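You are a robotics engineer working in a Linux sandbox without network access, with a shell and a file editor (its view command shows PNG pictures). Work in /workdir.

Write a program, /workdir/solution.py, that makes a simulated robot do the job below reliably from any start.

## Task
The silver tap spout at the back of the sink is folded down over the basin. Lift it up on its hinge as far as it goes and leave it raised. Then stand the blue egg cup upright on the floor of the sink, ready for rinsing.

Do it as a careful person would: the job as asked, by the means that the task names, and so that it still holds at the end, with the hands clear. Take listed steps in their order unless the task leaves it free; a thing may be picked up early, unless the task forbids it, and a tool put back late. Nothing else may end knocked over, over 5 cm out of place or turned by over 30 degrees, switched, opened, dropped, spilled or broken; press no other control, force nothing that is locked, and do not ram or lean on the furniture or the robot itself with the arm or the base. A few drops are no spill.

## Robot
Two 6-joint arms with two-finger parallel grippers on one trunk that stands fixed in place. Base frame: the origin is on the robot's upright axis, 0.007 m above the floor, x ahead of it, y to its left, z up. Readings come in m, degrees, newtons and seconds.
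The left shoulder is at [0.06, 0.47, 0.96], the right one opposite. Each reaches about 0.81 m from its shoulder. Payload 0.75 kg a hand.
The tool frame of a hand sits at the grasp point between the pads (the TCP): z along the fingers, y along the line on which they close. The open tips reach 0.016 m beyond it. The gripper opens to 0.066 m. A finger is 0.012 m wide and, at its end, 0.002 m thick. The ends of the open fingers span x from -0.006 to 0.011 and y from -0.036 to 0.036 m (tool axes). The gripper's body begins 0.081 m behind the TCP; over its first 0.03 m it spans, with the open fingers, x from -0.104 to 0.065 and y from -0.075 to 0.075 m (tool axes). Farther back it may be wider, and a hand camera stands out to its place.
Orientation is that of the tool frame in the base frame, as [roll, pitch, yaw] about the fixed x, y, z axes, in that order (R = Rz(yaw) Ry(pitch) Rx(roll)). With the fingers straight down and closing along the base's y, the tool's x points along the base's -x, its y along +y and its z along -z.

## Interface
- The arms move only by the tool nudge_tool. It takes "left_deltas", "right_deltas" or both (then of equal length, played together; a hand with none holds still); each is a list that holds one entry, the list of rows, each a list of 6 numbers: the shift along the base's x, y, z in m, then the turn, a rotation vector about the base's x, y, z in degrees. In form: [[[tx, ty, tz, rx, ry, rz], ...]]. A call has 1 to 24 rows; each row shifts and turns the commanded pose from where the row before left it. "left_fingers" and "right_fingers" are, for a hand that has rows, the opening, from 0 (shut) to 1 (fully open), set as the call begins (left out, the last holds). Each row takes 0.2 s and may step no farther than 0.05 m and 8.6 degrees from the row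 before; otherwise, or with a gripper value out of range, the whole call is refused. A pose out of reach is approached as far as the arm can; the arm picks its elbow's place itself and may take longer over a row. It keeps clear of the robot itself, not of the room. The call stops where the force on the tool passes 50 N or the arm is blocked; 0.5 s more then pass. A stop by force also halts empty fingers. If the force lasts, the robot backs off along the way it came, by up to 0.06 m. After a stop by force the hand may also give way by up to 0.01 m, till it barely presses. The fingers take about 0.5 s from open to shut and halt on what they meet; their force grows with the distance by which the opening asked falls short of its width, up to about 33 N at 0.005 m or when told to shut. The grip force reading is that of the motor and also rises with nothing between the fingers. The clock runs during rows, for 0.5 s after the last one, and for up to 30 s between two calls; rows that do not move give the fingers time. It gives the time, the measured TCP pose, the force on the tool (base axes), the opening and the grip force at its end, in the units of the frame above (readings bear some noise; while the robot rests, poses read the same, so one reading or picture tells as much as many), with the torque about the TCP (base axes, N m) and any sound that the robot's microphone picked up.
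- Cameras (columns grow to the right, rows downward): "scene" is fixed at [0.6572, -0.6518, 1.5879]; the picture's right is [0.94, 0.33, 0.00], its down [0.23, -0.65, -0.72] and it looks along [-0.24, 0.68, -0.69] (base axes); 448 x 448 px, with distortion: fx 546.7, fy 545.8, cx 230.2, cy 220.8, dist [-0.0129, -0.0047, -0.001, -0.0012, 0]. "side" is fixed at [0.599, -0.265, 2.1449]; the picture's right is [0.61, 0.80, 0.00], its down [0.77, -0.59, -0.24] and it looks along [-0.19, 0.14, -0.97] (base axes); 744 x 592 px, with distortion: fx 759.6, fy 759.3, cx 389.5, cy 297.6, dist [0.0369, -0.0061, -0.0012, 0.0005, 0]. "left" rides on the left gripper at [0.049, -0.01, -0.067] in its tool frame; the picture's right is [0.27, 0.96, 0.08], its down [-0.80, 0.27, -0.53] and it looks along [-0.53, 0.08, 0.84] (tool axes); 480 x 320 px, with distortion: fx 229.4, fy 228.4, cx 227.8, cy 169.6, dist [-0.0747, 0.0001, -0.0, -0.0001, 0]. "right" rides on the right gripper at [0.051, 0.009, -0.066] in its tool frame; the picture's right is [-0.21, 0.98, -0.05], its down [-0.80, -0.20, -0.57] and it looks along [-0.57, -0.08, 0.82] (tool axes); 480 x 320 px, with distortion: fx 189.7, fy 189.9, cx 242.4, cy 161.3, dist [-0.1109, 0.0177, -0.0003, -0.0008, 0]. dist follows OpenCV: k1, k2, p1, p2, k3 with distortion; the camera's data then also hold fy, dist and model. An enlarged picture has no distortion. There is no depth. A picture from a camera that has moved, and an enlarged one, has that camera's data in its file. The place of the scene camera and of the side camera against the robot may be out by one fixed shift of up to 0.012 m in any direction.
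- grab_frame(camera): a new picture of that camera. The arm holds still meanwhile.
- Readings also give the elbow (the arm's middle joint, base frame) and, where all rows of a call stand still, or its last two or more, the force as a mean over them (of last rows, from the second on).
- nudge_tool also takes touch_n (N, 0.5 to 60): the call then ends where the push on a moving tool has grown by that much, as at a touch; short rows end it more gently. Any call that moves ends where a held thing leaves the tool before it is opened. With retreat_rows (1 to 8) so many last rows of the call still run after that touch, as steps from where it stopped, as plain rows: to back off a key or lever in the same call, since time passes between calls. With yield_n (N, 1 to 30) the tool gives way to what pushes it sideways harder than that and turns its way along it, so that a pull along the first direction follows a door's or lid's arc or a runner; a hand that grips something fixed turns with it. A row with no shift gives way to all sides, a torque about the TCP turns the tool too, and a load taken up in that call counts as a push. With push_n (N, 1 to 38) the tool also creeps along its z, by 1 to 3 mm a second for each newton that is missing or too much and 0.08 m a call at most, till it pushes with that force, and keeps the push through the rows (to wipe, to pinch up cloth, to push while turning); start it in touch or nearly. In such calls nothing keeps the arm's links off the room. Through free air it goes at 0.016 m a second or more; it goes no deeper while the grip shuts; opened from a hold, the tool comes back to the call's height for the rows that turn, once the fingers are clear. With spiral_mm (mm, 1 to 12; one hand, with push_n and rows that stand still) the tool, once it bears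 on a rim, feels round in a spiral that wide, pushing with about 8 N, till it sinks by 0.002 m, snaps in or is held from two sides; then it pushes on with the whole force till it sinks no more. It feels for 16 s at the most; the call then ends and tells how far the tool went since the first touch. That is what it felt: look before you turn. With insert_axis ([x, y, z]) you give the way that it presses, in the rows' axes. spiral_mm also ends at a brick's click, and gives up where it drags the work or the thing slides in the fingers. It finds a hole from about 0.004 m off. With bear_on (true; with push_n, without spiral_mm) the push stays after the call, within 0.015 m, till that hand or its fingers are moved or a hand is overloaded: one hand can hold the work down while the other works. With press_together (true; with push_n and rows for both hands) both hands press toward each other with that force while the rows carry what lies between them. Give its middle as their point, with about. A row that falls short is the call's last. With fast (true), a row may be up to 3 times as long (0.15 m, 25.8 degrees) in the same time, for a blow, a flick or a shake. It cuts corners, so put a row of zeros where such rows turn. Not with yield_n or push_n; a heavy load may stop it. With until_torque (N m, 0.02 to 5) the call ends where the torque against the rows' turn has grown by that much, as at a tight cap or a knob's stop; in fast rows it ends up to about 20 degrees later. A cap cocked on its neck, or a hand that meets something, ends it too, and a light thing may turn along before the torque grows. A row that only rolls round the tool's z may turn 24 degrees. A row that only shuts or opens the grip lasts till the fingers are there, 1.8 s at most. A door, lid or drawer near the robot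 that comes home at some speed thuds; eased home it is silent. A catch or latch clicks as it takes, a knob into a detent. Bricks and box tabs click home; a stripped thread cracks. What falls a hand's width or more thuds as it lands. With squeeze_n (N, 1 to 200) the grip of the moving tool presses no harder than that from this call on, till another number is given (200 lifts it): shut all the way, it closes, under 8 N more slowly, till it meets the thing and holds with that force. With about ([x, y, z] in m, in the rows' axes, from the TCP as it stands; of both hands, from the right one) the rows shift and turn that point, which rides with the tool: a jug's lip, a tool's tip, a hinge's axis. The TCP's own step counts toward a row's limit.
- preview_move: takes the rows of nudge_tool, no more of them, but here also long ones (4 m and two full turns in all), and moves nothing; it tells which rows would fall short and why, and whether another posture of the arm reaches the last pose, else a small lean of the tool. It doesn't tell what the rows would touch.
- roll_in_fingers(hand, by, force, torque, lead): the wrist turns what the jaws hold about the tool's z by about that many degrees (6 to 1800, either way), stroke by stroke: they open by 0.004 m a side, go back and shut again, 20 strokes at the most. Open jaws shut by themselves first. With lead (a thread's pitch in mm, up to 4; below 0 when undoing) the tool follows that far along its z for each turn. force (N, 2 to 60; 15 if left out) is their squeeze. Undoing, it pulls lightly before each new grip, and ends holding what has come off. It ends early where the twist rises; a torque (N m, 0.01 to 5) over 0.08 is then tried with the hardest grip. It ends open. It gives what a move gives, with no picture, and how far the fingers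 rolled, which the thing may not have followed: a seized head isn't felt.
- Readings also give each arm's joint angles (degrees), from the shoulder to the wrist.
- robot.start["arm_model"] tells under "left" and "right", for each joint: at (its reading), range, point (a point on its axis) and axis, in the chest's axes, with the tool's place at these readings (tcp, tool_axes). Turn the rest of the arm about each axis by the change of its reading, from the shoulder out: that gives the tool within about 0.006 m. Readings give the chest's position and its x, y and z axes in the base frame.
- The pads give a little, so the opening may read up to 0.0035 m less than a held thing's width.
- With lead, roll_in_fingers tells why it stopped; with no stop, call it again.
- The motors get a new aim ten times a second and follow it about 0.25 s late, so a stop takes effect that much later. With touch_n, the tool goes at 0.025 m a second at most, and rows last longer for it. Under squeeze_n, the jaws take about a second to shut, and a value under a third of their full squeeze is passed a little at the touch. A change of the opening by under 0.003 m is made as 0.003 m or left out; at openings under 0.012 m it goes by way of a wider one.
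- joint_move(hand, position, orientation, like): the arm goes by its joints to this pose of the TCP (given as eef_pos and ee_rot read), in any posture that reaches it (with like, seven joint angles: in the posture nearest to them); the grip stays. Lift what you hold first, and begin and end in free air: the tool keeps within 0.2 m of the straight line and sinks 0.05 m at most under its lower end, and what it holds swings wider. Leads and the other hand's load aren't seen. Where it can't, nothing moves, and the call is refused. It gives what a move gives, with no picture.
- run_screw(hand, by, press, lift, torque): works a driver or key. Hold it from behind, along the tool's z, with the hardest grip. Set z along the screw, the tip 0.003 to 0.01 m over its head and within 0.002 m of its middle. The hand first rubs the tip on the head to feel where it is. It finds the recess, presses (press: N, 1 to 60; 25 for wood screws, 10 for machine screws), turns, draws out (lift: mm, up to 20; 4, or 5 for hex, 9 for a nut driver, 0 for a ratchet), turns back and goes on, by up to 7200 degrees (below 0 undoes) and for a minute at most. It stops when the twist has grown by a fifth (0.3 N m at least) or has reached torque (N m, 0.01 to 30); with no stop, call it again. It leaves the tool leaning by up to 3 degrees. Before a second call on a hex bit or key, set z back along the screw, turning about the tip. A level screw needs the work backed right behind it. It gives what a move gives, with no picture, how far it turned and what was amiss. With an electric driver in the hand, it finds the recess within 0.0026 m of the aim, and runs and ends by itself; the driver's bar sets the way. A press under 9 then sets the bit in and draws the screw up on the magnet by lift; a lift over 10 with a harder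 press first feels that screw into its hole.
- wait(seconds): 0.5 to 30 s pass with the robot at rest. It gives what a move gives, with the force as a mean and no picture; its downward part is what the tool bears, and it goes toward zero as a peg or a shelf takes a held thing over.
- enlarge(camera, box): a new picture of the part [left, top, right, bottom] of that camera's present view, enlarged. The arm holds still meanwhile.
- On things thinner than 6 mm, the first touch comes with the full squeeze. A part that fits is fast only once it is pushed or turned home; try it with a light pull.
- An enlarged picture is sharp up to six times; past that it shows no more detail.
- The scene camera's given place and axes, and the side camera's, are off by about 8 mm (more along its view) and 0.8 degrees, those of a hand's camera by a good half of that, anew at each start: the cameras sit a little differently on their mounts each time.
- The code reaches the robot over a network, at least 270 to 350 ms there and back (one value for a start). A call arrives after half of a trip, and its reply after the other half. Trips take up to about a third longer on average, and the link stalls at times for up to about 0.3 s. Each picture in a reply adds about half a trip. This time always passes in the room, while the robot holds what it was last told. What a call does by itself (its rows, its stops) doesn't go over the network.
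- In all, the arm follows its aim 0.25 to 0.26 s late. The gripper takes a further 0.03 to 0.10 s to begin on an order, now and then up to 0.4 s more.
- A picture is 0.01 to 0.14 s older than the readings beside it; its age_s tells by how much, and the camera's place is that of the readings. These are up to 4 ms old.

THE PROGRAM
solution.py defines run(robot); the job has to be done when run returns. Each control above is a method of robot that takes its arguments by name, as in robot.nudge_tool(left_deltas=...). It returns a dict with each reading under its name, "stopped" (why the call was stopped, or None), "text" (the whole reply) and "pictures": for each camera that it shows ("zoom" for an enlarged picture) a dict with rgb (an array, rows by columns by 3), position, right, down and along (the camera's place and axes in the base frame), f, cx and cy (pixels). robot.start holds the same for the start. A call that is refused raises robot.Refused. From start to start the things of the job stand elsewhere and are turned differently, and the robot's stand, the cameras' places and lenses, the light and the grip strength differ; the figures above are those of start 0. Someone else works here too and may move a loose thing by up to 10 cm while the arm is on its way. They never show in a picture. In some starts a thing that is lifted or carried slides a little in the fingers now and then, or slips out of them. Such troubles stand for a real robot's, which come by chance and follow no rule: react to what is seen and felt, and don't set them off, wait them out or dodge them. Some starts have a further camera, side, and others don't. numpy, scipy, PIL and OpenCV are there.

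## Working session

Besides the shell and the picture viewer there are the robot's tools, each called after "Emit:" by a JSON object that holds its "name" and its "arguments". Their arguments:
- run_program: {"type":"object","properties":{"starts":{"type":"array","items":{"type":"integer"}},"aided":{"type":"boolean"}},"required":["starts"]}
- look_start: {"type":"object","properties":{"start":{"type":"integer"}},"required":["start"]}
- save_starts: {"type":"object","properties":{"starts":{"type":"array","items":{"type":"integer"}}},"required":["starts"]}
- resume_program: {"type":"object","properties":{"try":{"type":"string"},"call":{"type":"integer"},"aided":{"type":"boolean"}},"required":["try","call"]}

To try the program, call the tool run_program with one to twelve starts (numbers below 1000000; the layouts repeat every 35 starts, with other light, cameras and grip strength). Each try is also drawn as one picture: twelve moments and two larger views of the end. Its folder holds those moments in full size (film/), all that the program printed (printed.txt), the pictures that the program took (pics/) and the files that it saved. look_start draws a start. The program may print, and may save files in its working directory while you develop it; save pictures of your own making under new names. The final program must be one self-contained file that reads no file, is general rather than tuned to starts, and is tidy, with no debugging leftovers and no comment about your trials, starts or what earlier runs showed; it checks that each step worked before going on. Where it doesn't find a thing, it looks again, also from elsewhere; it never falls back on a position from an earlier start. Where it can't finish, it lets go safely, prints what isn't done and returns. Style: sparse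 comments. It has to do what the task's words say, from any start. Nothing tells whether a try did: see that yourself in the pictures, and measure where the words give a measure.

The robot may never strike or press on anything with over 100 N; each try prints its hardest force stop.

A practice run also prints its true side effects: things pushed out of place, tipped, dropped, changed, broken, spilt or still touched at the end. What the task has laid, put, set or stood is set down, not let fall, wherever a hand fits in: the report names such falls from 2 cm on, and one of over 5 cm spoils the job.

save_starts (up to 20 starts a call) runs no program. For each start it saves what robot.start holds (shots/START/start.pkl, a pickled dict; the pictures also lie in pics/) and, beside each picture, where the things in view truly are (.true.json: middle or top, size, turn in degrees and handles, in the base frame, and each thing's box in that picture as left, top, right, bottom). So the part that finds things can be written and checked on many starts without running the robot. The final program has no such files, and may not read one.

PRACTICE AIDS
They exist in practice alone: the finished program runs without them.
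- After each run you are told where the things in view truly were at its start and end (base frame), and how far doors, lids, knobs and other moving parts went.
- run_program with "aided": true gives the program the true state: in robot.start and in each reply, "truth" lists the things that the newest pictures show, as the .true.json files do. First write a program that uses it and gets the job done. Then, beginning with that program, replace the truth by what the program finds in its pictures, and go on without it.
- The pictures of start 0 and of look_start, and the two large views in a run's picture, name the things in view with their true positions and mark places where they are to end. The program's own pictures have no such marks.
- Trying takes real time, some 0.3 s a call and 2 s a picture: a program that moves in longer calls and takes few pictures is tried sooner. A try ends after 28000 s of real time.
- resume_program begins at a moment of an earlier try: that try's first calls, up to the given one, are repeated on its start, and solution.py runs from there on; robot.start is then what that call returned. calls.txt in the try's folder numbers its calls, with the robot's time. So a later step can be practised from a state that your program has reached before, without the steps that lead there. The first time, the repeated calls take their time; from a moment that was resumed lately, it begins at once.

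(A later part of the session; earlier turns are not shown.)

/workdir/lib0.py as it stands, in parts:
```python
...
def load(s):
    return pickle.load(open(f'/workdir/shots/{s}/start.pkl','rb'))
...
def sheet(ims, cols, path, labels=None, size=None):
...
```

Emit:
{"name": "run_program", "arguments": {"starts": [0,3,12], "aided": true}}

```text
start 0: the program ran to its end; ended at 135 s after 93 calls; force stops 0; side effects: none; picture: runs/005_start0/film.png
truly, at the start (base frame, m): tap spout middle [0.656, -0.254, 0.887], turned to 52.0 degrees (shut 0.0, open 52.0); egg cup middle [0.359, 0.012, 0.894], turned 178.0 degrees; sink top [0.533, -0.224, 0.747], turned -89.0 degrees; right igniter button middle [0.443, 0.168, 0.859], slid to -0.0 (shut 0.0, open 0.003); right hob knob middle [0.425, 0.204, 0.86], turned to 0.0 degrees (shut 0.0, open 150.0); sink plug middle [0.544, -0.229, 0.755], turned -114.0 degrees; pan support middle [0.575, 0.292, 0.885], turned -89.0 degrees; plug chain middle [0.615, -0.275, 0.77]; hand shower middle [0.695, -0.089, 0.914], turned -90.0 degrees; left hob knob middle [0.423, 0.379, 0.86], turned to 0.0 degrees (shut 0.0, open 150.0)
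truly, at the end (base frame, m): tap spout middle [0.656, -0.254, 0.887], turned to 52.0 degrees (shut 0.0, open 52.0); egg cup middle [0.359, 0.012, 0.894], turned 178.0 degrees; sink top [0.533, -0.224, 0.747], turned -89.0 degrees; left hob knob middle [0.423, 0.379, 0.86], turned to 0.0 degrees (shut 0.0, open 150.0); left igniter button middle [0.441, 0.414, 0.859], slid to -0.0 (shut 0.0, open 0.003); sink plug middle [0.544, -0.229, 0.755], turned -114.0 degrees; hand shower middle [0.695, -0.089, 0.914], turned -90.0 degrees; plug chain middle [0.615, -0.275, 0.77]; wire clip middle [0.524, 0.355, 0.856], turned -89.0 degrees; shower valve knob middle [0.742, -0.147, 0.886], turned to 0.0 degrees (shut 0.0, open 90.0); right hob knob middle [0.425, 0.204, 0.86], turned to 0.0 degrees (shut 0.0, open 150.0); pan support middle [0.575, 0.292, 0.885], turned -89.0 degrees; cutlery drawer middle [0.479, -0.236, 0.665], slid to 0.0 (shut 0.0, open 0.31); tap knob middle [0.748, -0.325, 0.889], turned to -0.0 degrees (shut 0.0, open 90.0); right igniter button middle [0.443, 0.168, 0.859], slid to -0.0 (shut 0.0, open 0.003); draining board middle [0.57, 0.688, 0.868], turned -96.0 degrees
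truly, parts that move: tap spout turns from 0 (shut) to 52 (open) degrees: 52 at the start, 52 to 52 on the way, 52 at the end; right igniter button slides from 0 (shut) to 3 (open) mm: -0 at the start, -0 to -0 on the way, -0 at the end; right hob knob turns from 0 (shut) to 150 (open) degrees: 0 at the start, 0 to 0 on the way, 0 at the end; left hob knob turns from 0 (shut) to 150 (open) degrees: 0 at the start, 0 to 0 on the way, 0 at the end; left igniter button slides from 0 (shut) to 3 (open) mm: -0 at the start, -0 to -0 on the way, -0 at the end; cutlery drawer slides from 0 (shut) to 310 (open) mm: 0 at the start, 0 to 0 on the way, 0 at the end; shower valve knob turns from 0 (shut) to 90 (open) degrees: 0 at the start, 0 to 0 on the way, 0 at the end; tap knob turns from 0 (shut) to 90 (open) degrees: -0 at the start, -0 to -0 on the way, -0 at the end
4 -0.4 -0.4 -0.4 -0.4] lag [-0.12 -1.3  -1.03 -0.43 -0.28 -0.05] [-0.3, 0.3, -8.1] 
r q [34.4  1.6 98.9 -1.6 55.8  5.2] dq [-0.4 -0.4 -0.4 -0.4 -0.4 -0.4] lag [-0.2  -1.1  -1.1  -0.27  0.04 -0.23] [2.1, 4.0, -4.7] 
r q [34.   1.2 98.5 -2.  55.4  4.8] dq [-0.4 -0.4 -0.4 -0.4 -0.4 -0.4] lag [ 0.1  -1.3  -1.03 -0.62 -0.13  0.65] [0.2, 1.0, -7.6] 
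r q [33.6  0.8 98.1 -2.4 55.   4.4] dq [-0.4 -0.4 -0.4 -0.4 -0.4 -0.4] lag [-0.02 -1.3  -1.15 -0.74  0.16  0.46] [0.0, 1.3, -7.5] 
r q [33.2  0.4 97.7 -2.8 54.6  4. ] dq [-0.4 -0.4 -0.4 -0.4 -0.4 -0.4] lag [ 0.22 -1.4  -0.79 -1.13 -0.09  0.84] [2.8, 2.6, -6.5] 
r q [32.8  0.  97.3 -3.2 54.2  3.6] dq [-0.4 -0.4 -0.4 -0.4 -0.4 -0.4] lag [-0.01 -1.35 -0.89 -0.72 -0.07  0.57] [0.1, 2.0, -7.8] 
r q [32.4 -0.4 96.9 -3.6 53.8  3.2] dq [-0.4 -0.4 -0.4 -0.4 -0.4 -0.4] lag [ 0.2  -1.25 -1.02 -0.97 -0.12  0.9 ] [1.7, 1.3, -6.4] 
r q [32.  -0.8 96.5 -4.  53.4  2.8] dq [-0.4 -0.4 -0.4 -0.4 -0.4 -0.4] lag [ 0.07 -1.34 -0.96 -0.75 -0.27  0.72] [0.5, 0.5, -7.6] 
r q [31.6 -1.2 96.1 -4.4 53.   2.4] dq [-0.4 -0.4 -0.4 -0.4 -0.4 -0.4] lag [ 0.26 -1.21 -1.15 -1.24  0.01  1.03] [0.0, 0.7, -7.4] 
r q [32.  -0.8 96.5 -4.  53.4  2.8] dq [0.4 0.4 0.4 0.4 0.4 0.4] lag [ 0.44 -0.9  -0.63 -0.63  0.56  1.02] [6.9, 3.2, -1.3] 
r q [32.4 -0.4 96.9 -3.6 53.8  3.2] dq [0.4 0.4 0.4 0.4 0.4 0.4] lag [ 0.65 -0.44 -0.23 -0.89  0.3   1.33] [9.9, 4.0, 5.1] 
r q [32.8  0.  97.3 -3.2 54.2  3.6] dq [0.4 0.4 0.4 0.4 0.4 0.4] lag [ 0.47 -0.01 -0.28 -0.53  0.5   1.08] [7.3, 3.6, 3.8] 
r q [33.2  0.4 97.7 -2.8 54.6  4. ] dq [0.4 0.4 0.4 0.4 0.4 0.4] lag [ 0.41  0.4  -0.27 -0.4   0.38  1.07] [4.0, 2.0, 4.9] 
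r q [33.6  0.8 98.1 -2.4 55.   4.4] dq [0.4 0.4 0.4 0.4 0.4 0.4] lag [ 0.27  0.67 -0.07  0.1   0.27  0.22] [1.3, -1.0, 5.4] 
r q [34.   1.2 98.5 -2.  55.4  4.8] dq [0.4 0.4 0.4 0.4 0.4 0.4] lag [ 0.29  0.69 -0.29 -0.14  0.51  0.27] [0.2, 0.2, 3.8] 
r q [34.4  1.6 98.9 -1.6 55.8  5.2] dq [0.4 0.4 0.4 0.4 0.4 0.4] lag [ 0.41  0.76 -0.19 -0.39  0.39  0.49] [1.2, -0.3, 3.8] 
r q [34.8  2.  99.3 -1.2 56.2  5.6] dq [0.4 0.4 0.4 0.4 0.4 0.4] lag [ 0.28  0.87 -0.35 -0.03  0.55  0.3 ] [2.2, -0.3, 5.9] 
r q [34.8  2.  99.3 -1.2 56.2  5.6] dq [ 0. -0. -0. -0.  0.  0.] lag [ 0.25  0.83 -0.32 -0.02  0.45  0.27] [2.9, 0.0, 5.9] 
r q [34.8  2.  99.3 -1.2 56.2  5.6] dq [ 0. -0. -0. -0.  0.  0.] lag [ 0.25  0.82 -0.33 -0.02  0.47  0.27] [2.7, 0.0, 5.6] 
r q [34.8  2.  99.3 -1.2 56.2  5.6] dq [ 0. -0. -0. -0.  0.  0.] lag [ 0.25  0.82 -0.33 -0.02  0.47  0.27] [2.1, 0.3, 5.8]

start 3: the program ran to its end; ended at 136 s after 93 calls; force stops 0; side effects: none; picture: runs/005_start3/film.png
truly, at the start (base frame, m): tap spout middle [0.644, -0.128, 0.896], turned to 52.0 degrees (shut 0.0, open 52.0); egg cup middle [0.335, 0.148, 0.905], turned -91.0 degrees; sink top [0.52, -0.102, 0.756], turned -88.0 degrees; right igniter button middle [0.418, 0.288, 0.868], slid to -0.0 (shut 0.0, open 0.003); right hob knob middle [0.399, 0.322, 0.869], turned to 0.0 degrees (shut 0.0, open 150.0); sink plug middle [0.531, -0.106, 0.764], turned -113.0 degrees; hand shower middle [0.678, 0.038, 0.923], turned -88.0 degrees; plug chain middle [0.604, -0.15, 0.779]; cutlery drawer middle [0.467, -0.115, 0.674], slid to 0.0 (shut 0.0, open 0.31)
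truly, at the end (base frame, m): tap spout middle [0.644, -0.128, 0.896], turned to 52.0 degrees (shut 0.0, open 52.0); egg cup middle [0.335, 0.148, 0.905], turned -91.0 degrees; sink top [0.52, -0.102, 0.756], turned -88.0 degrees; left hob knob middle [0.391, 0.497, 0.869], turned to 0.0 degrees (shut 0.0, open 150.0); right hob knob middle [0.399, 0.322, 0.869], turned to 0.0 degrees (shut 0.0, open 150.0); left igniter button middle [0.408, 0.533, 0.868], slid to -0.0 (shut 0.0, open 0.003); sink plug middle [0.531, -0.106, 0.764], turned -113.0 degrees; right igniter button middle [0.418, 0.288, 0.868], slid to -0.0 (shut 0.0, open 0.003); pan support middle [0.546, 0.416, 0.894], turned -88.0 degrees; wire clip middle [0.493, 0.476, 0.865], turned -88.0 degrees; hand shower middle [0.678, 0.038, 0.923], turned -88.0 degrees; plug chain middle [0.604, -0.15, 0.779]; shower valve knob middle [0.727, -0.018, 0.895], turned to 0.0 degrees (shut 0.0, open 90.0); cutlery drawer middle [0.467, -0.115, 0.674], slid to 0.0 (shut 0.0, open 0.31); tap knob middle [0.739, -0.195, 0.898], turned to -0.0 degrees (shut 0.0, open 90.0)
truly, parts that move: tap spout turns from 0 (shut) to 52 (open) degrees: 52 at the start, 52 to 52 on the way, 52 at the end; right igniter button slides from 0 (shut) to 3 (open) mm: -0 at the start, -0 to -0 on the way, -0 at the end; right hob knob turns from 0 (shut) to 150 (open) degrees: 0 at the start, 0 to 0 on the way, 0 at the end; cutlery drawer slides from 0 (shut) to 310 (open) mm: 0 at the start, 0 to 0 on the way, 0 at the end; left hob knob turns from 0 (shut) to 150 (open) degrees: 0 at the start, 0 to 0 on the way, 0 at the end; left igniter button slides from 0 (shut) to 3 (open) mm: -0 at the start, -0 to -0 on the way, -0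 at the end; tap knob turns from 0 (shut) to 90 (open) degrees: -0 at the start, -0 to -0 on the way, -0 at the end; shower valve knob turns from 0 (shut) to 90 (open) degrees: 0 at the start, 0 to 0 on the way, 0 at the end
.03 -1.29 -1.25 -0.8   0.19  0.25] [2.6, 3.8, -3.8] 
r q [48.7 14.8 79.6 -8.2 63.2 21.1] dq [-0.4 -0.4 -0.4 -0.4 -0.4 -0.4] lag [-0.17 -1.44 -0.92 -0.52 -0.14  0.08] [0.9, 1.6, -7.0] 
r q [48.3 14.4 79.2 -8.6 62.8 20.7] dq [-0.4 -0.4 -0.4 -0.4 -0.4 -0.4] lag [ 0.12 -1.38 -1.15 -0.95 -0.01  0.51] [0.0, 2.0, -6.4] 
r q [47.9 14.  78.8 -9.  62.4 20.3] dq [-0.4 -0.4 -0.4 -0.4 -0.4 -0.4] lag [ 0.1  -1.56 -0.69 -0.87 -0.15  0.45] [5.5, 7.2, -1.5] 
r q [47.5 13.6 78.4 -9.4 62.  19.9] dq [-0.4 -0.4 -0.4 -0.4 -0.4 -0.4] lag [ 0.06 -1.6  -0.82 -0.79 -0.07  0.41] [1.2, 3.3, -4.8] 
r q [47.1 13.2 78.  -9.8 61.6 19.5] dq [-0.4 -0.4 -0.4 -0.4 -0.4 -0.4] lag [-0.13 -1.77 -0.38 -0.66 -0.34  0.26] [3.0, 5.5, -4.0] 
r q [ 46.7  12.8  77.6 -10.2  61.2  19.1] dq [-0.4 -0.4 -0.4 -0.4 -0.4 -0.4] lag [-0.2  -1.66 -0.57 -0.52 -0.24  0.06] [3.3, 4.6, -3.8] 
r q [ 46.3  12.4  77.2 -10.6  60.8  18.7] dq [-0.4 -0.4 -0.4 -0.4 -0.4 -0.4] lag [-0.16 -1.63 -0.7  -0.61 -0.37  0.16] [3.0, 4.8, -3.8] 
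r q [ 45.9  12.   76.8 -11.   60.4  18.3] dq [-0.4 -0.4 -0.4 -0.4 -0.4 -0.4] lag [-0.22 -1.64 -0.57 -0.72 -0.62  0.3 ] [0.8, 1.9, -5.7] 
r q [ 46.3  12.4  77.2 -10.6  60.8  18.7] dq [0.4 0.4 0.4 0.4 0.4 0.4] lag [ 0.18 -1.2  -0.15 -0.36 -0.06  0.55] [7.8, 8.3, 0.9] 
r q [ 46.7  12.8  77.6 -10.2  61.2  19.1] dq [0.4 0.4 0.4 0.4 0.4 0.4] lag [ 0.34 -0.81  0.2  -0.79  0.2   0.7 ] [8.6, 7.2, 3.3] 
r q [47.1 13.2 78.  -9.8 61.6 19.5] dq [0.4 0.4 0.4 0.4 0.4 0.4] lag [ 0.25 -0.42  0.19 -0.49  0.1   0.58] [6.5, 5.3, 3.1] 
r q [47.5 13.6 78.4 -9.4 62.  19.9] dq [0.4 0.4 0.4 0.4 0.4 0.4] lag [ 0.21 -0.03  0.42 -0.39  0.03  0.45] [3.8, 1.6, 2.9] 
r q [47.9 14.  78.8 -9.  62.4 20.3] dq [0.4 0.4 0.4 0.4 0.4 0.4] lag [ 0.24  0.35 -0.12 -0.41  0.26  0.4 ] [2.7, 2.8, 5.3] 
r q [48.3 14.4 79.2 -8.6 62.8 20.7] dq [0.4 0.4 0.4 0.4 0.4 0.4] lag [ 0.21  0.37 -0.21 -0.34  0.16  0.37] [-3.2, -3.9, -0.1] 
r q [48.7 14.8 79.6 -8.2 63.2 21.1] dq [0.4 0.4 0.4 0.4 0.4 0.4] lag [ 0.42  0.57 -0.18 -0.46  0.46  0.58] [1.9, -0.1, 5.2] 
r q [49.1 15.2 80.  -7.8 63.6 21.5] dq [0.4 0.4 0.4 0.4 0.4 0.4] lag [ 0.26  0.68 -0.33 -0.16  0.58  0.31] [2.2, -0.1, 4.2] 
r q [49.1 15.2 80.  -7.8 63.6 21.5] dq [ 0.  0. -0.  0.  0.  0.] lag [ 0.26  0.65 -0.29 -0.2   0.48  0.32] [1.8, 0.2, 4.3] 
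r q [49.1 15.2 80.  -7.8 63.6 21.5] dq [ 0.  0. -0.  0.  0.  0.] lag [ 0.26  0.64 -0.31 -0.2   0.5   0.32] [1.7, 0.6, 4.9] 
r q [49.1 15.2 80.  -7.8 63.6 21.5] dq [ 0.  0. -0.  0.  0.  0.] lag [ 0.26  0.64 -0.31 -0.2   0.5   0.32] [2.5, 1.7, 3.7]

start 12: the program ran to its end; ended at 135 s after 93 calls; force stops 0; side effects: none; picture: runs/005_start12/film.png
truly, at the start (base frame, m): tap spout middle [0.655, -0.133, 0.902], turned to 52.0 degrees (shut 0.0, open 52.0); egg cup middle [0.373, 0.103, 0.908], turned 91.0 degrees; sink top [0.529, -0.113, 0.762], turned -85.0 degrees; right igniter button middle [0.407, 0.271, 0.875], slid to -0.0 (shut 0.0, open 0.003); right hob knob middle [0.386, 0.304, 0.875], turned to 0.0 degrees (shut 0.0, open 150.0); sink plug middle [0.541, -0.117, 0.77], turned -110.0 degrees; hand shower middle [0.679, 0.035, 0.929], turned -85.0 degrees; plug chain middle [0.616, -0.156, 0.786]; pan support middle [0.528, 0.405, 0.9], turned -85.0 degrees; cutlery drawer middle [0.477, -0.129, 0.681], slid to 0.0 (shut 0.0, open 0.31); left hob knob middle [0.37, 0.479, 0.875], turned to 0.0 degrees (shut 0.0, open 150.0)
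truly, at the end (base frame, m): tap spout middle [0.655, -0.133, 0.902], turned to 52.0 degrees (shut 0.0, open 52.0); egg cup middle [0.373, 0.103, 0.908], turned 91.0 degrees; sink top [0.529, -0.113, 0.762], turned -85.0 degrees; left hob knob middle [0.37, 0.479, 0.875], turned to 0.0 degrees (shut 0.0, open 150.0); left igniter button middle [0.385, 0.516, 0.875], slid to -0.0 (shut 0.0, open 0.003); right hob knob middle [0.386, 0.304, 0.875], turned to 0.0 degrees (shut 0.0, open 150.0); pan support middle [0.528, 0.405, 0.9], turned -85.0 degrees; wire clip middle [0.473, 0.463, 0.871], turned -85.0 degrees; right igniter button middle [0.407, 0.271, 0.875], slid to -0.0 (shut 0.0, open 0.003); sink plug middle [0.541, -0.117, 0.77], turned -110.0 degrees; hand shower middle [0.679, 0.035, 0.929], turned -85.0 degrees; plug chain middle [0.616, -0.156, 0.786]; shower valve knob middle [0.731, -0.019, 0.901], turned to 0.0 degrees (shut 0.0, open 90.0); cutlery drawer middle [0.477, -0.129, 0.681], slid to 0.0 (shut 0.0, open 0.31); tap knob middle [0.752, -0.195, 0.905], turned to -0.0 degrees (shut 0.0, open 90.0)
truly, parts that move: tap spout turns from 0 (shut) to 52 (open) degrees: 52 at the start, 52 to 52 on the way, 52 at the end; right igniter button slides from 0 (shut) to 3 (open) mm: -0 at the start, -0 to -0 on the way, -0 at the end; right hob knob turns from 0 (shut) to 150 (open) degrees: 0 at the start, 0 to 0 on the way, 0 at the end; cutlery drawer slides from 0 (shut) to 310 (open) mm: 0 at the start, 0 to 0 on the way, 0 at the end; left hob knob turns from 0 (shut) to 150 (open) degrees: 0 at the start, 0 to 0 on the way, 0 at the end; left igniter button slides from 0 (shut) to 3 (open) mm: -0 at the start, -0 to -0 on the way, -0 at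 the end; tap knob turns from 0 (shut) to 90 (open) degrees: -0 at the start, -0 to -0 on the way, -0 at the end; shower valve knob turns from 0 (shut) to 90 (open) degrees: 0 at the start, 0 to 0 on the way, 0 at the end
.4 -0.4 -0.4] lag [ 0.09 -1.71 -0.43 -0.71 -0.24  0.31] [0.6, 1.5, -8.0] 
r q [46.3 13.6 80.2 -7.1 63.5 18.3] dq [-0.4 -0.4 -0.4 -0.4 -0.4 -0.4] lag [ 0.14 -1.57 -0.66 -1.05 -0.32  0.85] [1.6, 2.5, -4.8] 
r q [45.9 13.2 79.8 -7.5 63.1 17.9] dq [-0.4 -0.4 -0.4 -0.4 -0.4 -0.4] lag [ 0.07 -1.63 -0.55 -1.15 -0.52  0.71] [1.9, 2.6, -5.6] 
r q [45.5 12.8 79.4 -7.9 62.7 17.5] dq [-0.4 -0.4 -0.4 -0.4 -0.4 -0.4] lag [-0.01 -1.63 -0.53 -1.1  -0.41  0.58] [1.3, 2.6, -5.9] 
r q [45.1 12.4 79.  -8.3 62.3 17.1] dq [-0.4 -0.4 -0.4 -0.4 -0.4 -0.4] lag [ 0.12 -1.68 -0.54 -1.19 -0.27  0.69] [0.8, 2.2, -5.7] 
r q [44.7 12.  78.6 -8.7 61.9 16.7] dq [-0.4 -0.4 -0.4 -0.4 -0.4 -0.4] lag [ 0.3  -1.86 -0.3  -1.37 -0.35  0.89] [2.3, 2.3, -6.3] 
r q [44.3 11.6 78.2 -9.1 61.5 16.3] dq [-0.4 -0.4 -0.4 -0.4 -0.4 -0.4] lag [ 0.06 -1.83 -0.23 -1.12 -0.46  0.51] [1.5, 1.8, -6.9] 
r q [43.9 11.2 77.8 -9.5 61.1 15.9] dq [-0.4 -0.4 -0.4 -0.4 -0.4 -0.4] lag [ 0.29 -1.7  -0.24 -1.37 -0.15  0.77] [7.8, 7.2, -0.7] 
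r q [43.5 10.8 77.4 -9.9 60.7 15.5] dq [-0.4 -0.4 -0.4 -0.4 -0.4 -0.4] lag [ 0.13 -1.68 -0.38 -1.35 -0.19  0.7 ] [5.9, 6.0, -3.5] 
r q [43.9 11.2 77.8 -9.5 61.1 15.9] dq [0.4 0.4 0.4 0.4 0.4 0.4] lag [ 0.32 -1.25 -0.07 -0.83  0.23  0.85] [14.0, 10.4, 5.1] 
r q [44.3 11.6 78.2 -9.1 61.5 16.3] dq [0.4 0.4 0.4 0.4 0.4 0.4] lag [ 0.36 -0.84 -0.03 -0.81  0.14  0.91] [10.6, 8.0, 3.9] 
r q [44.7 12.  78.6 -8.7 61.9 16.7] dq [0.4 0.4 0.4 0.4 0.4 0.4] lag [ 0.47 -0.51 -0.23 -0.91  0.3   0.97] [5.6, 4.7, 1.3] 
r q [45.1 12.4 79.  -8.3 62.3 17.1] dq [0.4 0.4 0.4 0.4 0.4 0.4] lag [ 0.38 -0.11  0.04 -0.67  0.02  0.74] [1.6, 0.3, 1.3] 
r q [45.5 12.8 79.4 -7.9 62.7 17.5] dq [0.4 0.4 0.4 0.4 0.4 0.4] lag [ 0.25  0.33  0.08 -0.63  0.01  0.7 ] [2.2, 1.7, 4.0] 
r q [45.9 13.2 79.8 -7.5 63.1 17.9] dq [0.4 0.4 0.4 0.4 0.4 0.4] lag [ 0.39  0.7  -0.4  -0.89  0.25  0.88] [2.0, 2.0, 3.5] 
r q [46.3 13.6 80.2 -7.1 63.5 18.3] dq [0.4 0.4 0.4 0.4 0.4 0.4] lag [ 0.35  0.55 -0.24 -0.71  0.05  0.89] [-3.6, -5.8, 0.0] 
r q [46.7 14.  80.6 -6.7 63.9 18.7] dq [0.4 0.4 0.4 0.4 0.4 0.4] lag [ 0.33  0.77 -0.28 -0.74  0.48  0.74] [1.1, 0.9, 5.0] 
r q [46.7 14.  80.6 -6.7 63.9 18.7] dq [ 0. -0.  0. -0.  0.  0.] lag [ 0.35  0.44 -0.19 -1.04  0.08  0.77] [-5.9, -8.1, -2.7] 
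r q [46.7 14.  80.6 -6.7 63.9 18.7] dq [ 0. -0.  0. -0.  0.  0.] lag [ 0.35  0.44 -0.19 -1.04  0.08  0.77] [-6.0, -7.8, -2.3] 
r q [46.7 14.  80.6 -6.7 63.9 18.7] dq [ 0. -0.  0. -0.  0.  0.] lag [ 0.35  0.44 -0.19 -1.04  0.08  0.77] [-6.3, -7.3, -2.0]
```

```bash
cd /workdir
mkdir -p src; cat > src/a_geom.py <<'E'
"""Raise the folding tap spout, then stand the egg cup on the floor of the sink."""
import copy
import itertools

import cv2
import numpy as np
from scipy.optimize import least_squares
from scipy.spatial.transform import Rotation

DEG = np.pi / 180
X, Y, Z = np.eye(3)


def unit(v):
    return v / np.maximum(np.linalg.norm(v, axis=-1, keepdims=True), 1e-12)


def turn(rotvec):
    return Rotation.from_rotvec(rotvec).as_matrix()


def turn_between(start, end):
    return Rotation.from_matrix(end[:3, :3] @ start[:3, :3].T).as_rotvec()


def pose(position=(0, 0, 0), axes=np.eye(3)):
    position = np.asarray(position, float)
    T = np.zeros(np.broadcast_shapes(position.shape[:-1], axes.shape[:-2]) + (4, 4))
    T[..., :3, :3], T[..., :3, 3], T[..., 3, 3] = axes, position, 1
    return T


def twist(x):
    return pose(x[..., :3], turn(x[..., 3:6]))


def shifted(T, by):
    return pose(by) @ T


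def apply(T, points):
    return np.asarray(points) @ T[:3, :3].T + T[:3, 3]


def grid(*axes):
    return np.stack(np.meshgrid(*axes, indexing="ij"), -1).reshape(-1, len(axes))


inv = np.linalg.inv
norm = np.linalg.norm
E
cat > src/b_view.py <<'E'


# ---------------------------------------------------------------- pictures

class View:
    """A picture, its lens, and the camera's pose T in some frame."""

    def __init__(self, picture):
        self.rgb = np.asarray(picture["rgb"])
        self.size = np.array(self.rgb.shape[1::-1])
        axes = np.column_stack([picture[k] for k in ("right", "down", "along")])
        self.T = pose(picture["position"], Rotation.from_matrix(axes).as_matrix())
        self.focal = np.array([picture["f"], picture.get("fy", picture["f"])])
        self.centre = np.array([picture["cx"], picture["cy"]])
        self.dist = np.asarray(picture.get("dist", np.zeros(5)), float)
        self.smooth = cv2.GaussianBlur(self.rgb.astype(np.float32), (0, 0), 0.6)
        self.shade = np.log(self.smooth.mean(2) + 12)

    def at(self, T):
        other = copy.copy(self)
        other.T = T
        return other

    def distort(self, xy):
        k1, k2, p1, p2, k3 = self.dist
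        x, y = xy[..., 0], xy[..., 1]
        r2 = np.minimum(x * x + y * y, 3.0)
        k = 1 + r2 * (k1 + r2 * (k2 + r2 * k3))
        return np.stack([x * k + 2 * p1 * x * y + p2 * (r2 + 2 * x * x),
                         y * k + 2 * p2 * x * y + p1 * (r2 + 2 * y * y)], -1)

    def pixels(self, local):
        xy = np.clip(local[..., :2] / np.maximum(local[..., 2:], 1e-4), -9, 9)
        return self.distort(xy) * self.focal + self.centre

    def project(self, points):
        return self.pixels((np.asarray(points) - self.T[:3, 3]) @ self.T[:3, :3])

    def ray(self, uv):
        seen = (np.asarray(uv, float) - self.centre) / self.focal
        xy = seen
        for _ in range(20):
            xy = xy + seen - self.distort(xy)
        return unit(np.concatenate([xy, np.ones_like(xy[..., :1])], -1)) @ self.T[:3, :3].T

    def inside(self, uv, margin=3):
        return np.all((uv > margin) & (uv < self.size - 1 - margin), -1)

    def scale(self, points):
        return self.focal[0] / norm(points - self.T[:3, 3], axis=-1)


def lookup(image, uv):
    ij = np.clip(np.rint(uv).astype(int), 0, np.array(image.shape[1::-1]) - 1)
    return image[ij[..., 1], ij[..., 0]]


def normals(view, points, tangents):
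    uv = view.project(points)
    along = unit(view.project(points + 1e-4 * tangents) - uv)
    return uv, along[:, ::-1] * [1, -1]


def profiles(image, uv, normal, offsets):
    line = uv[:, None] + normal[:, None] * offsets[..., None]
    side = normal[:, None, ::-1] * [1.5, -1.5]
    return sum(cv2.remap(image, (line + k * side).astype(np.float32), None, cv2.INTER_CUBIC,
                         borderMode=cv2.BORDER_REPLICATE) for k in (-1, 0, 1)) / 3


def best_offset(response, offsets, least):
    best = response.argmax(1)
    return offsets[best], (response.max(1) > least) & (best > 0) & (best < len(offsets) - 1)


def find_steps(image, uv, normal, reach, least):
    """Where the image rises most steeply along each normal."""
    s = np.arange(-reach, reach + 0.01, 0.25)
    return best_offset(profiles(image, uv, normal, s + 1) - profiles(image, uv, normal, s - 1), s, least)


def find_dark_lines(image, uv, normal, reach, width):
    s = np.arange(-reach, reach + 0.01, 0.25)
    flank = width[:, None] / 2 + 1.3
    a, mid, b = (profiles(image, uv, normal, s + k * flank) for k in (-1, 0, 1))
    depth = np.minimum(a, b) - mid
    return best_offset(np.where(depth > 0.05, (a + b) / 2 - mid + 0.3 * depth, 0), s, 0.1)


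def fit_edges(match, x, sigma, reaches, prior=None):
    """Robust fit of parameters to edges. match(x, reach) gives a function of x: the misses in pixels."""
    prior = x if prior is None else prior
    misses, information = np.zeros(0), np.diag(sigma ** -2.0)
    for reach in reaches:
        miss = match(x, reach)
        misses = miss(x)
        if len(misses) < 4:
            break
        J = np.column_stack([(miss(x + 1e-3 * s * e) - misses) / (1e-3 * s)
                             for s, e in zip(sigma, np.eye(len(x)))])
        step = np.zeros(len(x))
        for scale in reach * np.array([0.6, 0.4, 0.25, 0.2, 0.2, 0.2]):
            weight = 2 / (1 + ((misses + J @ step) / scale) ** 2) ** 2
            information = J.T @ (J * weight[:, None]) + np.diag(sigma ** -2.0)
            step = -np.linalg.solve(information, J.T @ (weight * misses) + (x - prior) / sigma ** 2)
        x, misses = x + step, misses + J @ step
    return x, int((np.abs(misses) < 0.7).sum()), information


def segment(a, b, count):
    a, b = np.array(a, float), np.array(b, float)
    return a + np.outer((np.arange(count) + 0.5) / count, b - a), np.tile(unit(b - a), (count, 1))


def arc(centre, radius, start, end, count):
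    a = start + (end - start) * (np.arange(count) + 0.5) / count
    out = np.column_stack([np.cos(a), np.sin(a), 0 * a])
    return centre + radius * out, np.cross(Z, out)


def join(parts):
    return tuple(np.concatenate(p) for p in zip(*parts))


def rounded_box(x0, x1, y0, y1, r, z):
    corners = np.array([[x1 - r, y1 - r, z], [x0 + r, y1 - r, z], [x0 + r, y0 + r, z], [x1 - r, y0 + r, z]])
    parts = []
    for k, out in enumerate((Y, -X, -Y, X)):
        parts.append(arc(corners[k], r, k * np.pi / 2, (k + 1) * np.pi / 2, 6))
        parts.append(segment(corners[k] + r * out, corners[(k + 1) % 4] + r * out, 28))
    return join(parts)
E
cat > src/c_sink.py <<'E'


# ---------------------------------------------------------------- the sink unit
# Its frame: origin in the middle of the basin's floor, x to the back, y to the left.

COUNTER_Z = 0.116
DRAIN = np.array([0.011, -0.005, 0.0])
SINK_SEAL = rounded_box(-0.1783, 0.1783, -0.2125, 0.2047, 0.0365, 0.120)
HOB_SEAL = rounded_box(-0.180, 0.180, 0.2816, 0.7603, 0.0326, 0.1203)
PLUG_RING = arc(DRAIN, 0.0202, 0, 2 * np.pi, 20)
LINES, LINE_TANGENTS = join([SINK_SEAL, HOB_SEAL, PLUG_RING])
LINE_WIDTHS = np.repeat([0.004, 0.003, 0.001], [len(p[0]) for p in (SINK_SEAL, HOB_SEAL, PLUG_RING)])


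def line_nearness(view, spread):
    """For eight directions of the normal: how near each pixel is to a thin dark line."""
    rows, columns = np.indices(view.shade.shape, np.float32)
    maps = []
    for a in np.arange(8) * np.pi / 8:
        flanks = [cv2.remap(view.shade, columns + float(k * np.cos(a)), rows + float(k * np.sin(a)),
                            cv2.INTER_LINEAR, borderMode=cv2.BORDER_REPLICATE) for k in (-2.5, 2.5)]
        tip = np.rint(4 * np.array([-np.sin(a), np.cos(a)])).astype(int)
        kernel = cv2.line(np.zeros((9, 9), np.float32), (4 - tip).tolist(), (4 + tip).tolist(), 1)
        dark = (np.minimum(*flanks) - view.shade > 0.08).astype(np.float32)
        off_line = cv2.filter2D(dark, -1, kernel / kernel.sum()) < 0.75
        distance = cv2.distanceTransform(off_line.astype(np.uint8), cv2.DIST_L2, 3)
        maps.append(np.exp(-0.5 * (np.minimum(distance, 99) / spread) ** 2))
    return np.stack(maps, -1)


def rank_cameras(view, cameras, clear, spread):
    """Orders candidate camera poses by how well the seals fall on dark lines."""
    near = line_nearness(view, spread) * clear[..., None]
    points, tangents = LINES[::3], LINE_TANGENTS[::3]
    scores = []
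    for T in np.array_split(cameras, len(cameras) // 2000 + 1):
        local = (points - T[:, None, :3, 3]) @ T[:, :3, :3]
        uv = view.pixels(local)
        d = view.pixels(local + 1e-3 * tangents @ T[:, :3, :3]) - uv
        way = np.rint(np.arctan2(d[..., 0], -d[..., 1]) * 8 / np.pi).astype(int) % 8
        ij = np.clip(np.rint(uv).astype(int), 0, view.size - 1)
        scores.append((near[ij[..., 1], ij[..., 0], way] * view.inside(uv)).sum(1))
    return cameras[np.argsort(-np.concatenate(scores))]


def fit_camera(view, T, clear):
    """The camera's pose against the sink, the count of points that agree, and the information."""
    def match(x, reach):
        seen = view.at(T @ twist(x))
        uv, normal = normals(seen, LINES, LINE_TANGENTS)
        offset, ok = find_dark_lines(view.shade, uv, normal, reach, LINE_WIDTHS * seen.scale(LINES))
        ok &= seen.inside(uv) & lookup(clear, uv)
        found = (uv + normal * offset[:, None])[ok]
        return lambda x: ((view.at(T @ twist(x)).project(LINES[ok]) - found) * normal[ok]).sum(1)

    x, agree, information = fit_edges(match, np.zeros(6), np.repeat([0.04, 0.08], 3), (10, 7, 4, 3, 2, 2))
    return T @ twist(x), agree, information


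def locate_camera(view, cameras, clear, spread):
    fits = [fit_camera(view, T, clear) for T in rank_cameras(view, cameras, clear, spread)[[0, 1, 3, 7, 15, 31]]]
    return max(fits, key=lambda fit: fit[1])


# ---------------------------------------------------------------- the fingers, as the hand's camera sees them

def finger_edges():
    points, tangents = join([segment([-0.0191, 0.0377, -0.035], [-0.0014, 0.033, 0.0156], 14),
                             segment([0.0001, 0.033, 0.0156], [0.0068, 0.033, 0.0156], 7),
                             segment([0.0083, 0.0348, 0.0156], [0.0144, 0.0481, -0.015], 14)])
    mirror = np.array([1, -1, 1])
    return join([(points, tangents), (points * mirror, -tangents * mirror)])


def fit_mount(views, mount):
    """The camera's pose on the tool, from pictures of the open fingers; None if they don't show."""
    points, tangents = finger_edges()
    uv, normal = normals(views[0].at(mount), points, tangents)
    sigma = np.array([0.003, 0.003, 0.006, 0.005, 0.005, 0.005])
    shifts = grid(*[np.linspace(-3.5 * s, 3.5 * s, 21) for s in sigma[:3]])
    local = apply(inv(mount), points) - shifts[:, None]
    score = -0.01 * ((shifts / sigma[:3]) ** 2).sum(1)
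    for view in views:
        soft = cv2.GaussianBlur(view.shade, (0, 0), 1.5)
        slope = np.stack(np.gradient(soft)[::-1], -1)
        slope /= norm(slope, axis=-1, keepdims=True) + 0.03
        score += ((lookup(slope, view.pixels(local)) * normal).sum(-1).clip(0) ** 3).sum(1) / len(views)

    def match(x, reach):
        found = []
        for view in views:
            uv, normal = normals(view.at(mount @ twist(x)), points, tangents)
            offset, ok = find_steps(np.exp(view.shade / 2), uv, normal, reach, 0.5)
            ok &= view.inside(uv)
            found.append((view, ok, (uv + normal * offset[:, None])[ok], normal[ok]))
        return lambda x: np.concatenate([((view.at(mount @ twist(x)).project(points[ok]) - uv) * normal).sum(1)
                                         for view, ok, uv, normal in found])

    x, agree, _ = fit_edges(match, np.r_[shifts[score.argmax()], 0, 0, 0], sigma, (4, 3, 2, 2), np.zeros(6))
    return mount @ twist(x) if agree > 0.45 * len(points) * len(views) else None


def clear_of_fingers(view, mount, opening):
    outline = np.array([[-0.003, -0.001, 0.017], [0.010, -0.001, 0.017], [0.010, 0.003, 0.017],
                        [0.016, 0.016, -0.015], [0.024, 0.040, -0.045], [-0.030, 0.045, -0.070],
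                        [-0.034, 0.006, -0.075], [0.020, 0.006, -0.060]])
    dense = np.concatenate([np.linspace(a, b, 6) for a, b in itertools.combinations(outline, 2)])
    covered = np.zeros(view.shade.shape, np.uint8)
    for side in (1, -1):
        uv = view.at(mount).project((dense + opening / 2 * Y) * [1, side, 1])
        cv2.fillConvexPoly(covered, cv2.convexHull(np.rint(uv).astype(np.int32)), 1)
    return covered == 0
E
cat > core.py <<'E'
import glob
for _f in sorted(glob.glob('/workdir/src/*.py')): exec(compile(open(_f).read(),_f,'exec'))
E
cat > an1.py <<'E'
from core import *
import lib0,pickle,sys,time
poses=np.load('poses.npy')
def readT(d,side): return pose(d[side+'_eef_pos'],Rotation.from_euler('xyz',d[side+'_ee_rot'],degrees=True).as_matrix())
OUT=[]
for run,s in (('005',0),('006',3),('007',12)):
    import glob
    L=pickle.load(open(glob.glob(f'runs/005_start{s}/log.pkl')[0],'rb'))
    S=pose(poses[s,:3],turn(Z*poses[s,3]))
    snaps=[(l,View(r['pictures']['right'])) for t,l,r in L if t=='pose']
    mv=[(a,b) for t,a,b in L if t=='move']
    m0=inv(readT(snaps[0][0],'right'))@snaps[0][1].T
    mount=fit_mount([v for l,v in snaps],m0)
    print(s,'mount',(mount-m0)[:3,3]*1e3,'single',np.std([(m if (m:=fit_mount([v],m0)) is not None else mount*np.nan)[:3,3]*1e3 for l,v in snaps[:10]],0))
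    ims=[];D=[]
    for k,(l,v) in enumerate(snaps):
        Tr=readT(l,'right');T0=inv(S)@Tr@mount
        a=np.arange(-9,9.1,1.5)*DEG
        clear=clear_of_fingers(v,mount,.066)
        t=time.time();T,n,I=locate_camera(v,T0@twist(grid([0],[0],[-.015,0,.015],a,a,a[::2])),clear,4)
        Tt=S@T@inv(mount);sd=np.sqrt(np.diag(inv(I)))
        if k<12: print(n,'dp',((Tt-Tr)[:3,3]*1e3).round(1),'rot(tool)',(Tr[:3,:3].T@turn_between(Tr,Tt)/DEG).round(1),'sd',round(sd[:3].max()*1e3,1),round(sd[3:].max()/DEG,2),np.round(l['right_joint angles']))
        D.append(dict(n=n,Tr=Tr,Tt=Tt,I=I,mount=mount,l=l,qc=mv[k][0],qm=mv[k][1],qprev=mv[k-1][1]))
        im=v.rgb.copy();im[~clear]=im[~clear]//2+np.array([0,40,0],np.uint8)
        for u in v.at(T).project(LINES): cv2.circle(im,tuple(int(round(x)) for x in u),1,(255,0,0),-1)
        ims.append(im)
    OUT.append(D)
lib0.sheet(ims[:6],3,'v/a.png');pickle.dump(OUT,open('an1.pkl','wb'))
E
time python3 an1.py
```

```text
0 mount [ 0.8923 -1.3887  3.123 ] single [2.0304 0.1769 5.2229]
89 dp [-2.3  2.9  0.5] rot(tool) [ 3.  -1.5 -2.2] sd 1.0 0.19 [ 46.  31.   0.  59.  -1.  94. -20.]
111 dp [-1.3  2.4  1. ] rot(tool) [ 1.6 -2.1 -1.9] sd 1.1 0.15 [ 44.  38.   0.  41.   4. 119.  10.]
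76 dp [-2.8  0.2 -1.6] rot(tool) [ 2.7 -1.9 -1.8] sd 1.7 0.3 [ 36.  30.   0.  59.  -1.  98. -18.]
66 dp [ 1.2 17.1 16.7] rot(tool) [ 2.1 -1.7 -2.9] sd 3.9 0.61 [30. 12.  0. 83.  3. 92. 23.]
94 dp [  1.6 -16.7  10.5] rot(tool) [ 2.   1.  -4.1] sd 1.9 0.23 [ 22.   7.   0.  92.  23.  64. -54.]
66 dp [ 6.7 -1.7  6.1] rot(tool) [-1.9 -1.3 -4.5] sd 1.6 0.31 [ 44.   8.   0.  94. -21.  56.  48.]
93 dp [-0.  -8.1 -2.9] rot(tool) [ 1.8 -1.5 -3.4] sd 1.3 0.17 [ 28.   3.   0.  90.   5.  79. -26.]
80 dp [-0.3  6.4  0.2] rot(tool) [ 3.2 -0.8 -1.8] sd 2.1 0.27 [ 25.  36.   0.  42.  -0. 119.  -3.]
71 dp [-2.   5.1  9.4] rot(tool) [ 1.7 -3.8 -3. ] sd 2.9 0.45 [ 48.  17.   0.  75. -13.  73.  38.]
80 dp [21.7  0.5  5.9] rot(tool) [-0.2 -2.5 -3.4] sd 1.5 0.19 [ 45.   6.   0.  84. -14.  75.  44.]
83 dp [-0.7  1.   0.9] rot(tool) [ 2.2 -1.6 -2.2] sd 1.5 0.28 [ 42.  38.   0.  46.  -2. 106. -14.]
114 dp [-12.5  13.7  -4. ] rot(tool) [ 5.8 -1.5 -1.1] sd 1.3 0.15 [ 51.  14.   0.  69.   1.  96. -10.]
3 mount [-0.5508 -1.2162  1.481 ] single [3.25   0.2536 9.3615]
73 dp [-6.2 -2.2  0.4] rot(tool) [ 1.8 -2.6 -2.2] sd 1.9 0.23 [ 44.  24.   0.  62.   4. 100.  36.]
66 dp [-13.8   7.    0.2] rot(tool) [ 3.6  1.5 -1.2] sd 1.8 0.27 [ 37.  17.   0.  77.  17.  65. -38.]
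50 dp [ 4.4 -2.   3.5] rot(tool) [ 0.8 -0.1 -2.2] sd 1.8 0.41 [ 55.  24.   0.  70. -23.  68.  55.]
83 dp [0.6 1.8 3.3] rot(tool) [ 1.4  1.4 -2.7] sd 1.3 0.19 [ 43.  16.   0.  71.   3.  84. -11.]
76 dp [20.4 -5.1  3.3] rot(tool) [ 0.6 -0.5 -2.2] sd 1.7 0.22 [ 56.  23.   0.  56. -16.  88.  51.]
80 dp [  1.3 -13.9  -8. ] rot(tool) [ 0.1 -0.8 -2.9] sd 1.9 0.24 [45. -1.  0. 94.  3. 68. -5.]
80 dp [-2.8 -4.3  8.8] rot(tool) [ 1.6  1.4 -3.6] sd 2.0 0.26 [ 48.  -1.   0.  94.   5.  59. -10.]
124 dp [ 1.8 -4.6  2.5] rot(tool) [ 1.  -0.2 -2.2] sd 2.4 0.24 [57. 18.  0. 58. -4. 96. 30.]
95 dp [-5.2 -4.5 -7.6] rot(tool) [ 2.4 -1.8 -1.3] sd 2.6 0.36 [60. 11.  0. 73. -0. 74.  2.]
80 dp [21.5 -6.6  0.9] rot(tool) [ 0.5 -0.5 -2.3] sd 1.8 0.23 [ 50.  17.   0.  65. -14.  81.  40.]
84 dp [ 1.6 -6.1  3.8] rot(tool) [ 0.5  0.  -2.7] sd 1.9 0.3 [60. 36.  0. 49.  3. 99. 39.]
66 dp [-0.1 -0.1 -0. ] rot(tool) [ 1.7 -0.7 -2. ] sd 2.4 0.29 [ 41.  36.   0.  46.   5. 105.  49.]
12 mount [-0.4764 -7.1943  1.5942] single [2.892  1.2203 8.3548]
64 dp [-11.8   3.6   8.5] rot(tool) [-0.6 -3.   0.1] sd 2.1 0.26 [ 41.  23.   0.  62.   4. 101.  30.]
50 dp [ -1.8 -24.1  20.6] rot(tool) [ 0.2 -1.5  0.5] sd 3.4 0.4 [ 34.  18.   0.  75.  19.  69. -43.]
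58 dp [-5.9 -0.9  7.9] rot(tool) [-1.4 -0.   1.1] sd 1.9 0.37 [ 53.  21.   0.  73. -21.  66.  50.]
58 dp [ -5.8 -14.3   2.2] rot(tool) [-1.6 -3.   0.4] sd 2.3 0.29 [ 40.  16.   0.  71.   4.  86. -17.]
62 dp [-4.1  0.8 11.1] rot(tool) [-1.3  0.2  0.7] sd 2.6 0.46 [ 56.  33.   0.  43. -13.  86.  38.]
62 dp [12.   1.8  9.1] rot(tool) [-1.3 -0.2  0.8] sd 2.2 0.29 [ 54.  23.   0.  58. -15.  86.  46.]
68 dp [ -6.3 -11.3   2.8] rot(tool) [-1.2 -2.4  0.6] sd 2.1 0.27 [ 40.  -2.   0.  93.   6.  69. -13.]
57 dp [  1.3 -26.3  -8.3] rot(tool) [-3.8 -4.3  0.9] sd 2.2 0.27 [ 42.  -2.   0.  94.  10.  61. -20.]
116 dp [-7.3 -1.1 10.2] rot(tool) [-1.3 -0.8  0.3] sd 2.5 0.24 [55. 15.  0. 61. -4. 95. 25.]
90 dp [-11.2  -4.7  28.6] rot(tool) [-0.1  0.4  0.2] sd 2.3 0.34 [57.  8.  0. 75.  3. 75. -4.]
68 dp [13.1  0.2  8. ] rot(tool) [-1.4 -0.4  0.7] sd 2.0 0.28 [ 47.  15.   0.  67. -12.  80.  35.]
79 dp [-4.4 -1.9 13.2] rot(tool) [-2.4  0.1 -0.4] sd 1.7 0.25 [58. 31.  0. 55.  2. 97. 34.]
real	0m22.828s
user	0m22.222s
sys	0m1.241s
```

View /workdir/v/a.png

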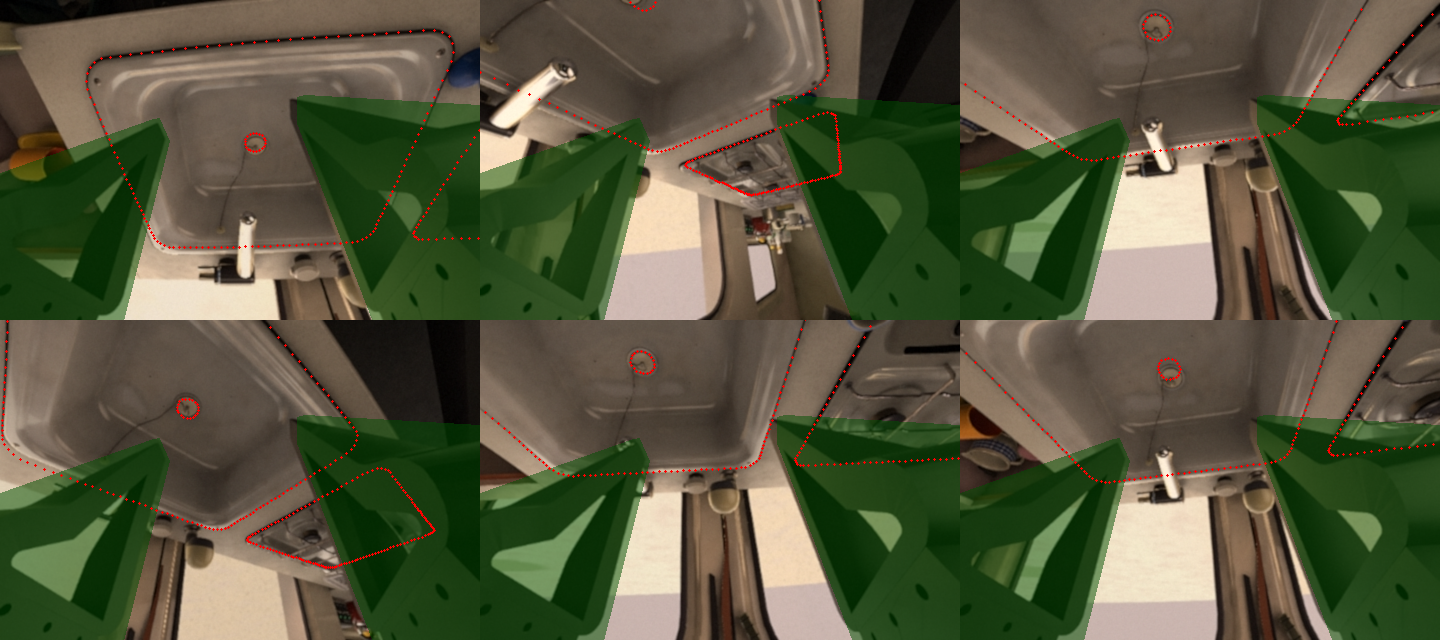

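```bash
cd /workdir; cat > an2.py <<'E'
from core import *
import lib0,pickle,sys,time
def readT(d,side): return pose(d[side+'_eef_pos'],Rotation.from_euler('xyz',d[side+'_ee_rot'],degrees=True).as_matrix())
F={(s,c):x for s,c,x in pickle.load(open('fingers.pkl','rb'))[1]}
ims=[]
for s in (0,3,12):
    L=pickle.load(open(f'runs/005_start{s}/log.pkl','rb'))
    snaps=[(L[0][1],View(L[0][1]['pictures']['right']))]+[(l,View(r['pictures']['right'])) for t,l,r in L if t=='pose']
    print(s,F[s,'right'][:3]*1e3)
    for k,(l,v) in enumerate(snaps[:8]):
        m0=inv(readT(l,'right'))@v.T
        m=fit_mount([v],m0)
        print('  ',m0[:3,3]*1e3,None if m is None else ((m-m0)[:3,3]*1e3).round(1),l['right_grip_width'])
        if m is not None and k in (0,1,2) and s!=3:
            im=cv2.resize((255*(v.rgb/255.)**.6).astype(np.uint8),None,fx=2,fy=2,interpolation=cv2.INTER_CUBIC)
            for u in v.at(m).project(finger_edges()[0]): cv2.circle(im,tuple(int(round(x*2+.5)) for x in u),1,(255,0,0),-1)
            ims.append(im[150:550,180:780])
lib0.sheet(ims,3,'v/a.png')
E
python3 an2.py
```

```text
0 [ 0.7512 -1.5379  3.0379]
   [ 50.7072   9.7651 -67.3072] [ 0.6 -1.6  3.2] 0.0661
   [ 50.6668   9.9989 -67.0733] [ 0.8 -1.8  2.8] 0.0661
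   [ 50.5532   9.5439 -67.5093] [ 1.  -1.4  3.4] 0.0661
   [ 50.5176   9.5371 -67.4051] [ 1.  -1.4  3.2] 0.0661
   [ 50.6457   9.8958 -67.4964] [ 0.8 -1.7  3.3] 0.0661
   [ 50.8035   9.5557 -67.4173] [ 0.6 -1.4  3.2] 0.0661
   [ 50.5106   9.4791 -67.3486] [ 0.9 -1.1  3.5] 0.0661
   [ 50.4801   9.4551 -67.4323] [-5.8 -1.8 20.7] 0.0661
3 [-0.5697 -1.4845  1.699 ]
   [ 48.782   10.6356 -66.5527] [-0.7 -1.5  1.8] 0.066
   [ 48.8067  10.3589 -66.4305] [-0.7 -1.4  1.4] 0.066
   [ 48.8193  10.047  -66.6886] [-7.  -1.7 20.5] 0.066
   [ 48.6926  10.5127 -66.7968] [-0.5 -1.5  1.8] 0.066
   [ 48.818   10.5739 -66.6745] [-7.2 -1.8 20.2] 0.066
   [ 48.5873  10.532  -66.8927] [-0.5 -1.6  1.8] 0.066
   [ 48.8449  10.4526 -66.4679] [-7.2 -1.7 20.1] 0.066
   [ 48.7407  10.3478 -66.4415] [-6.9 -2.  20.5] 0.066
12 [ 1.6571 -1.7546 -3.9582]
   [ 47.4283  19.3728 -71.9606] [ 1.5 -1.7 -3.8] 0.066
   [ 47.7246  19.5661 -71.6867] [ 1.4 -2.  -4.3] 0.066
   [ 47.4749  19.5792 -72.0849] [-0.2 -5.2  2.5] 0.066
   [ 47.8662  19.6883 -71.6353] [-0.5 -5.3  2.1] 0.066
   [ 47.6568  19.5554 -71.8924] [-5.3 -2.9 15. ] 0.066
   [ 47.8978  19.5645 -71.9197] [ 1.1 -2.1 -4. ] 0.066
   [ 47.4093  19.1469 -71.944 ] [-0.2 -4.8  2.5] 0.066
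   [ 47.7694  19.6735 -71.8967] [-5.5 -2.8 15.4] 0.066
```

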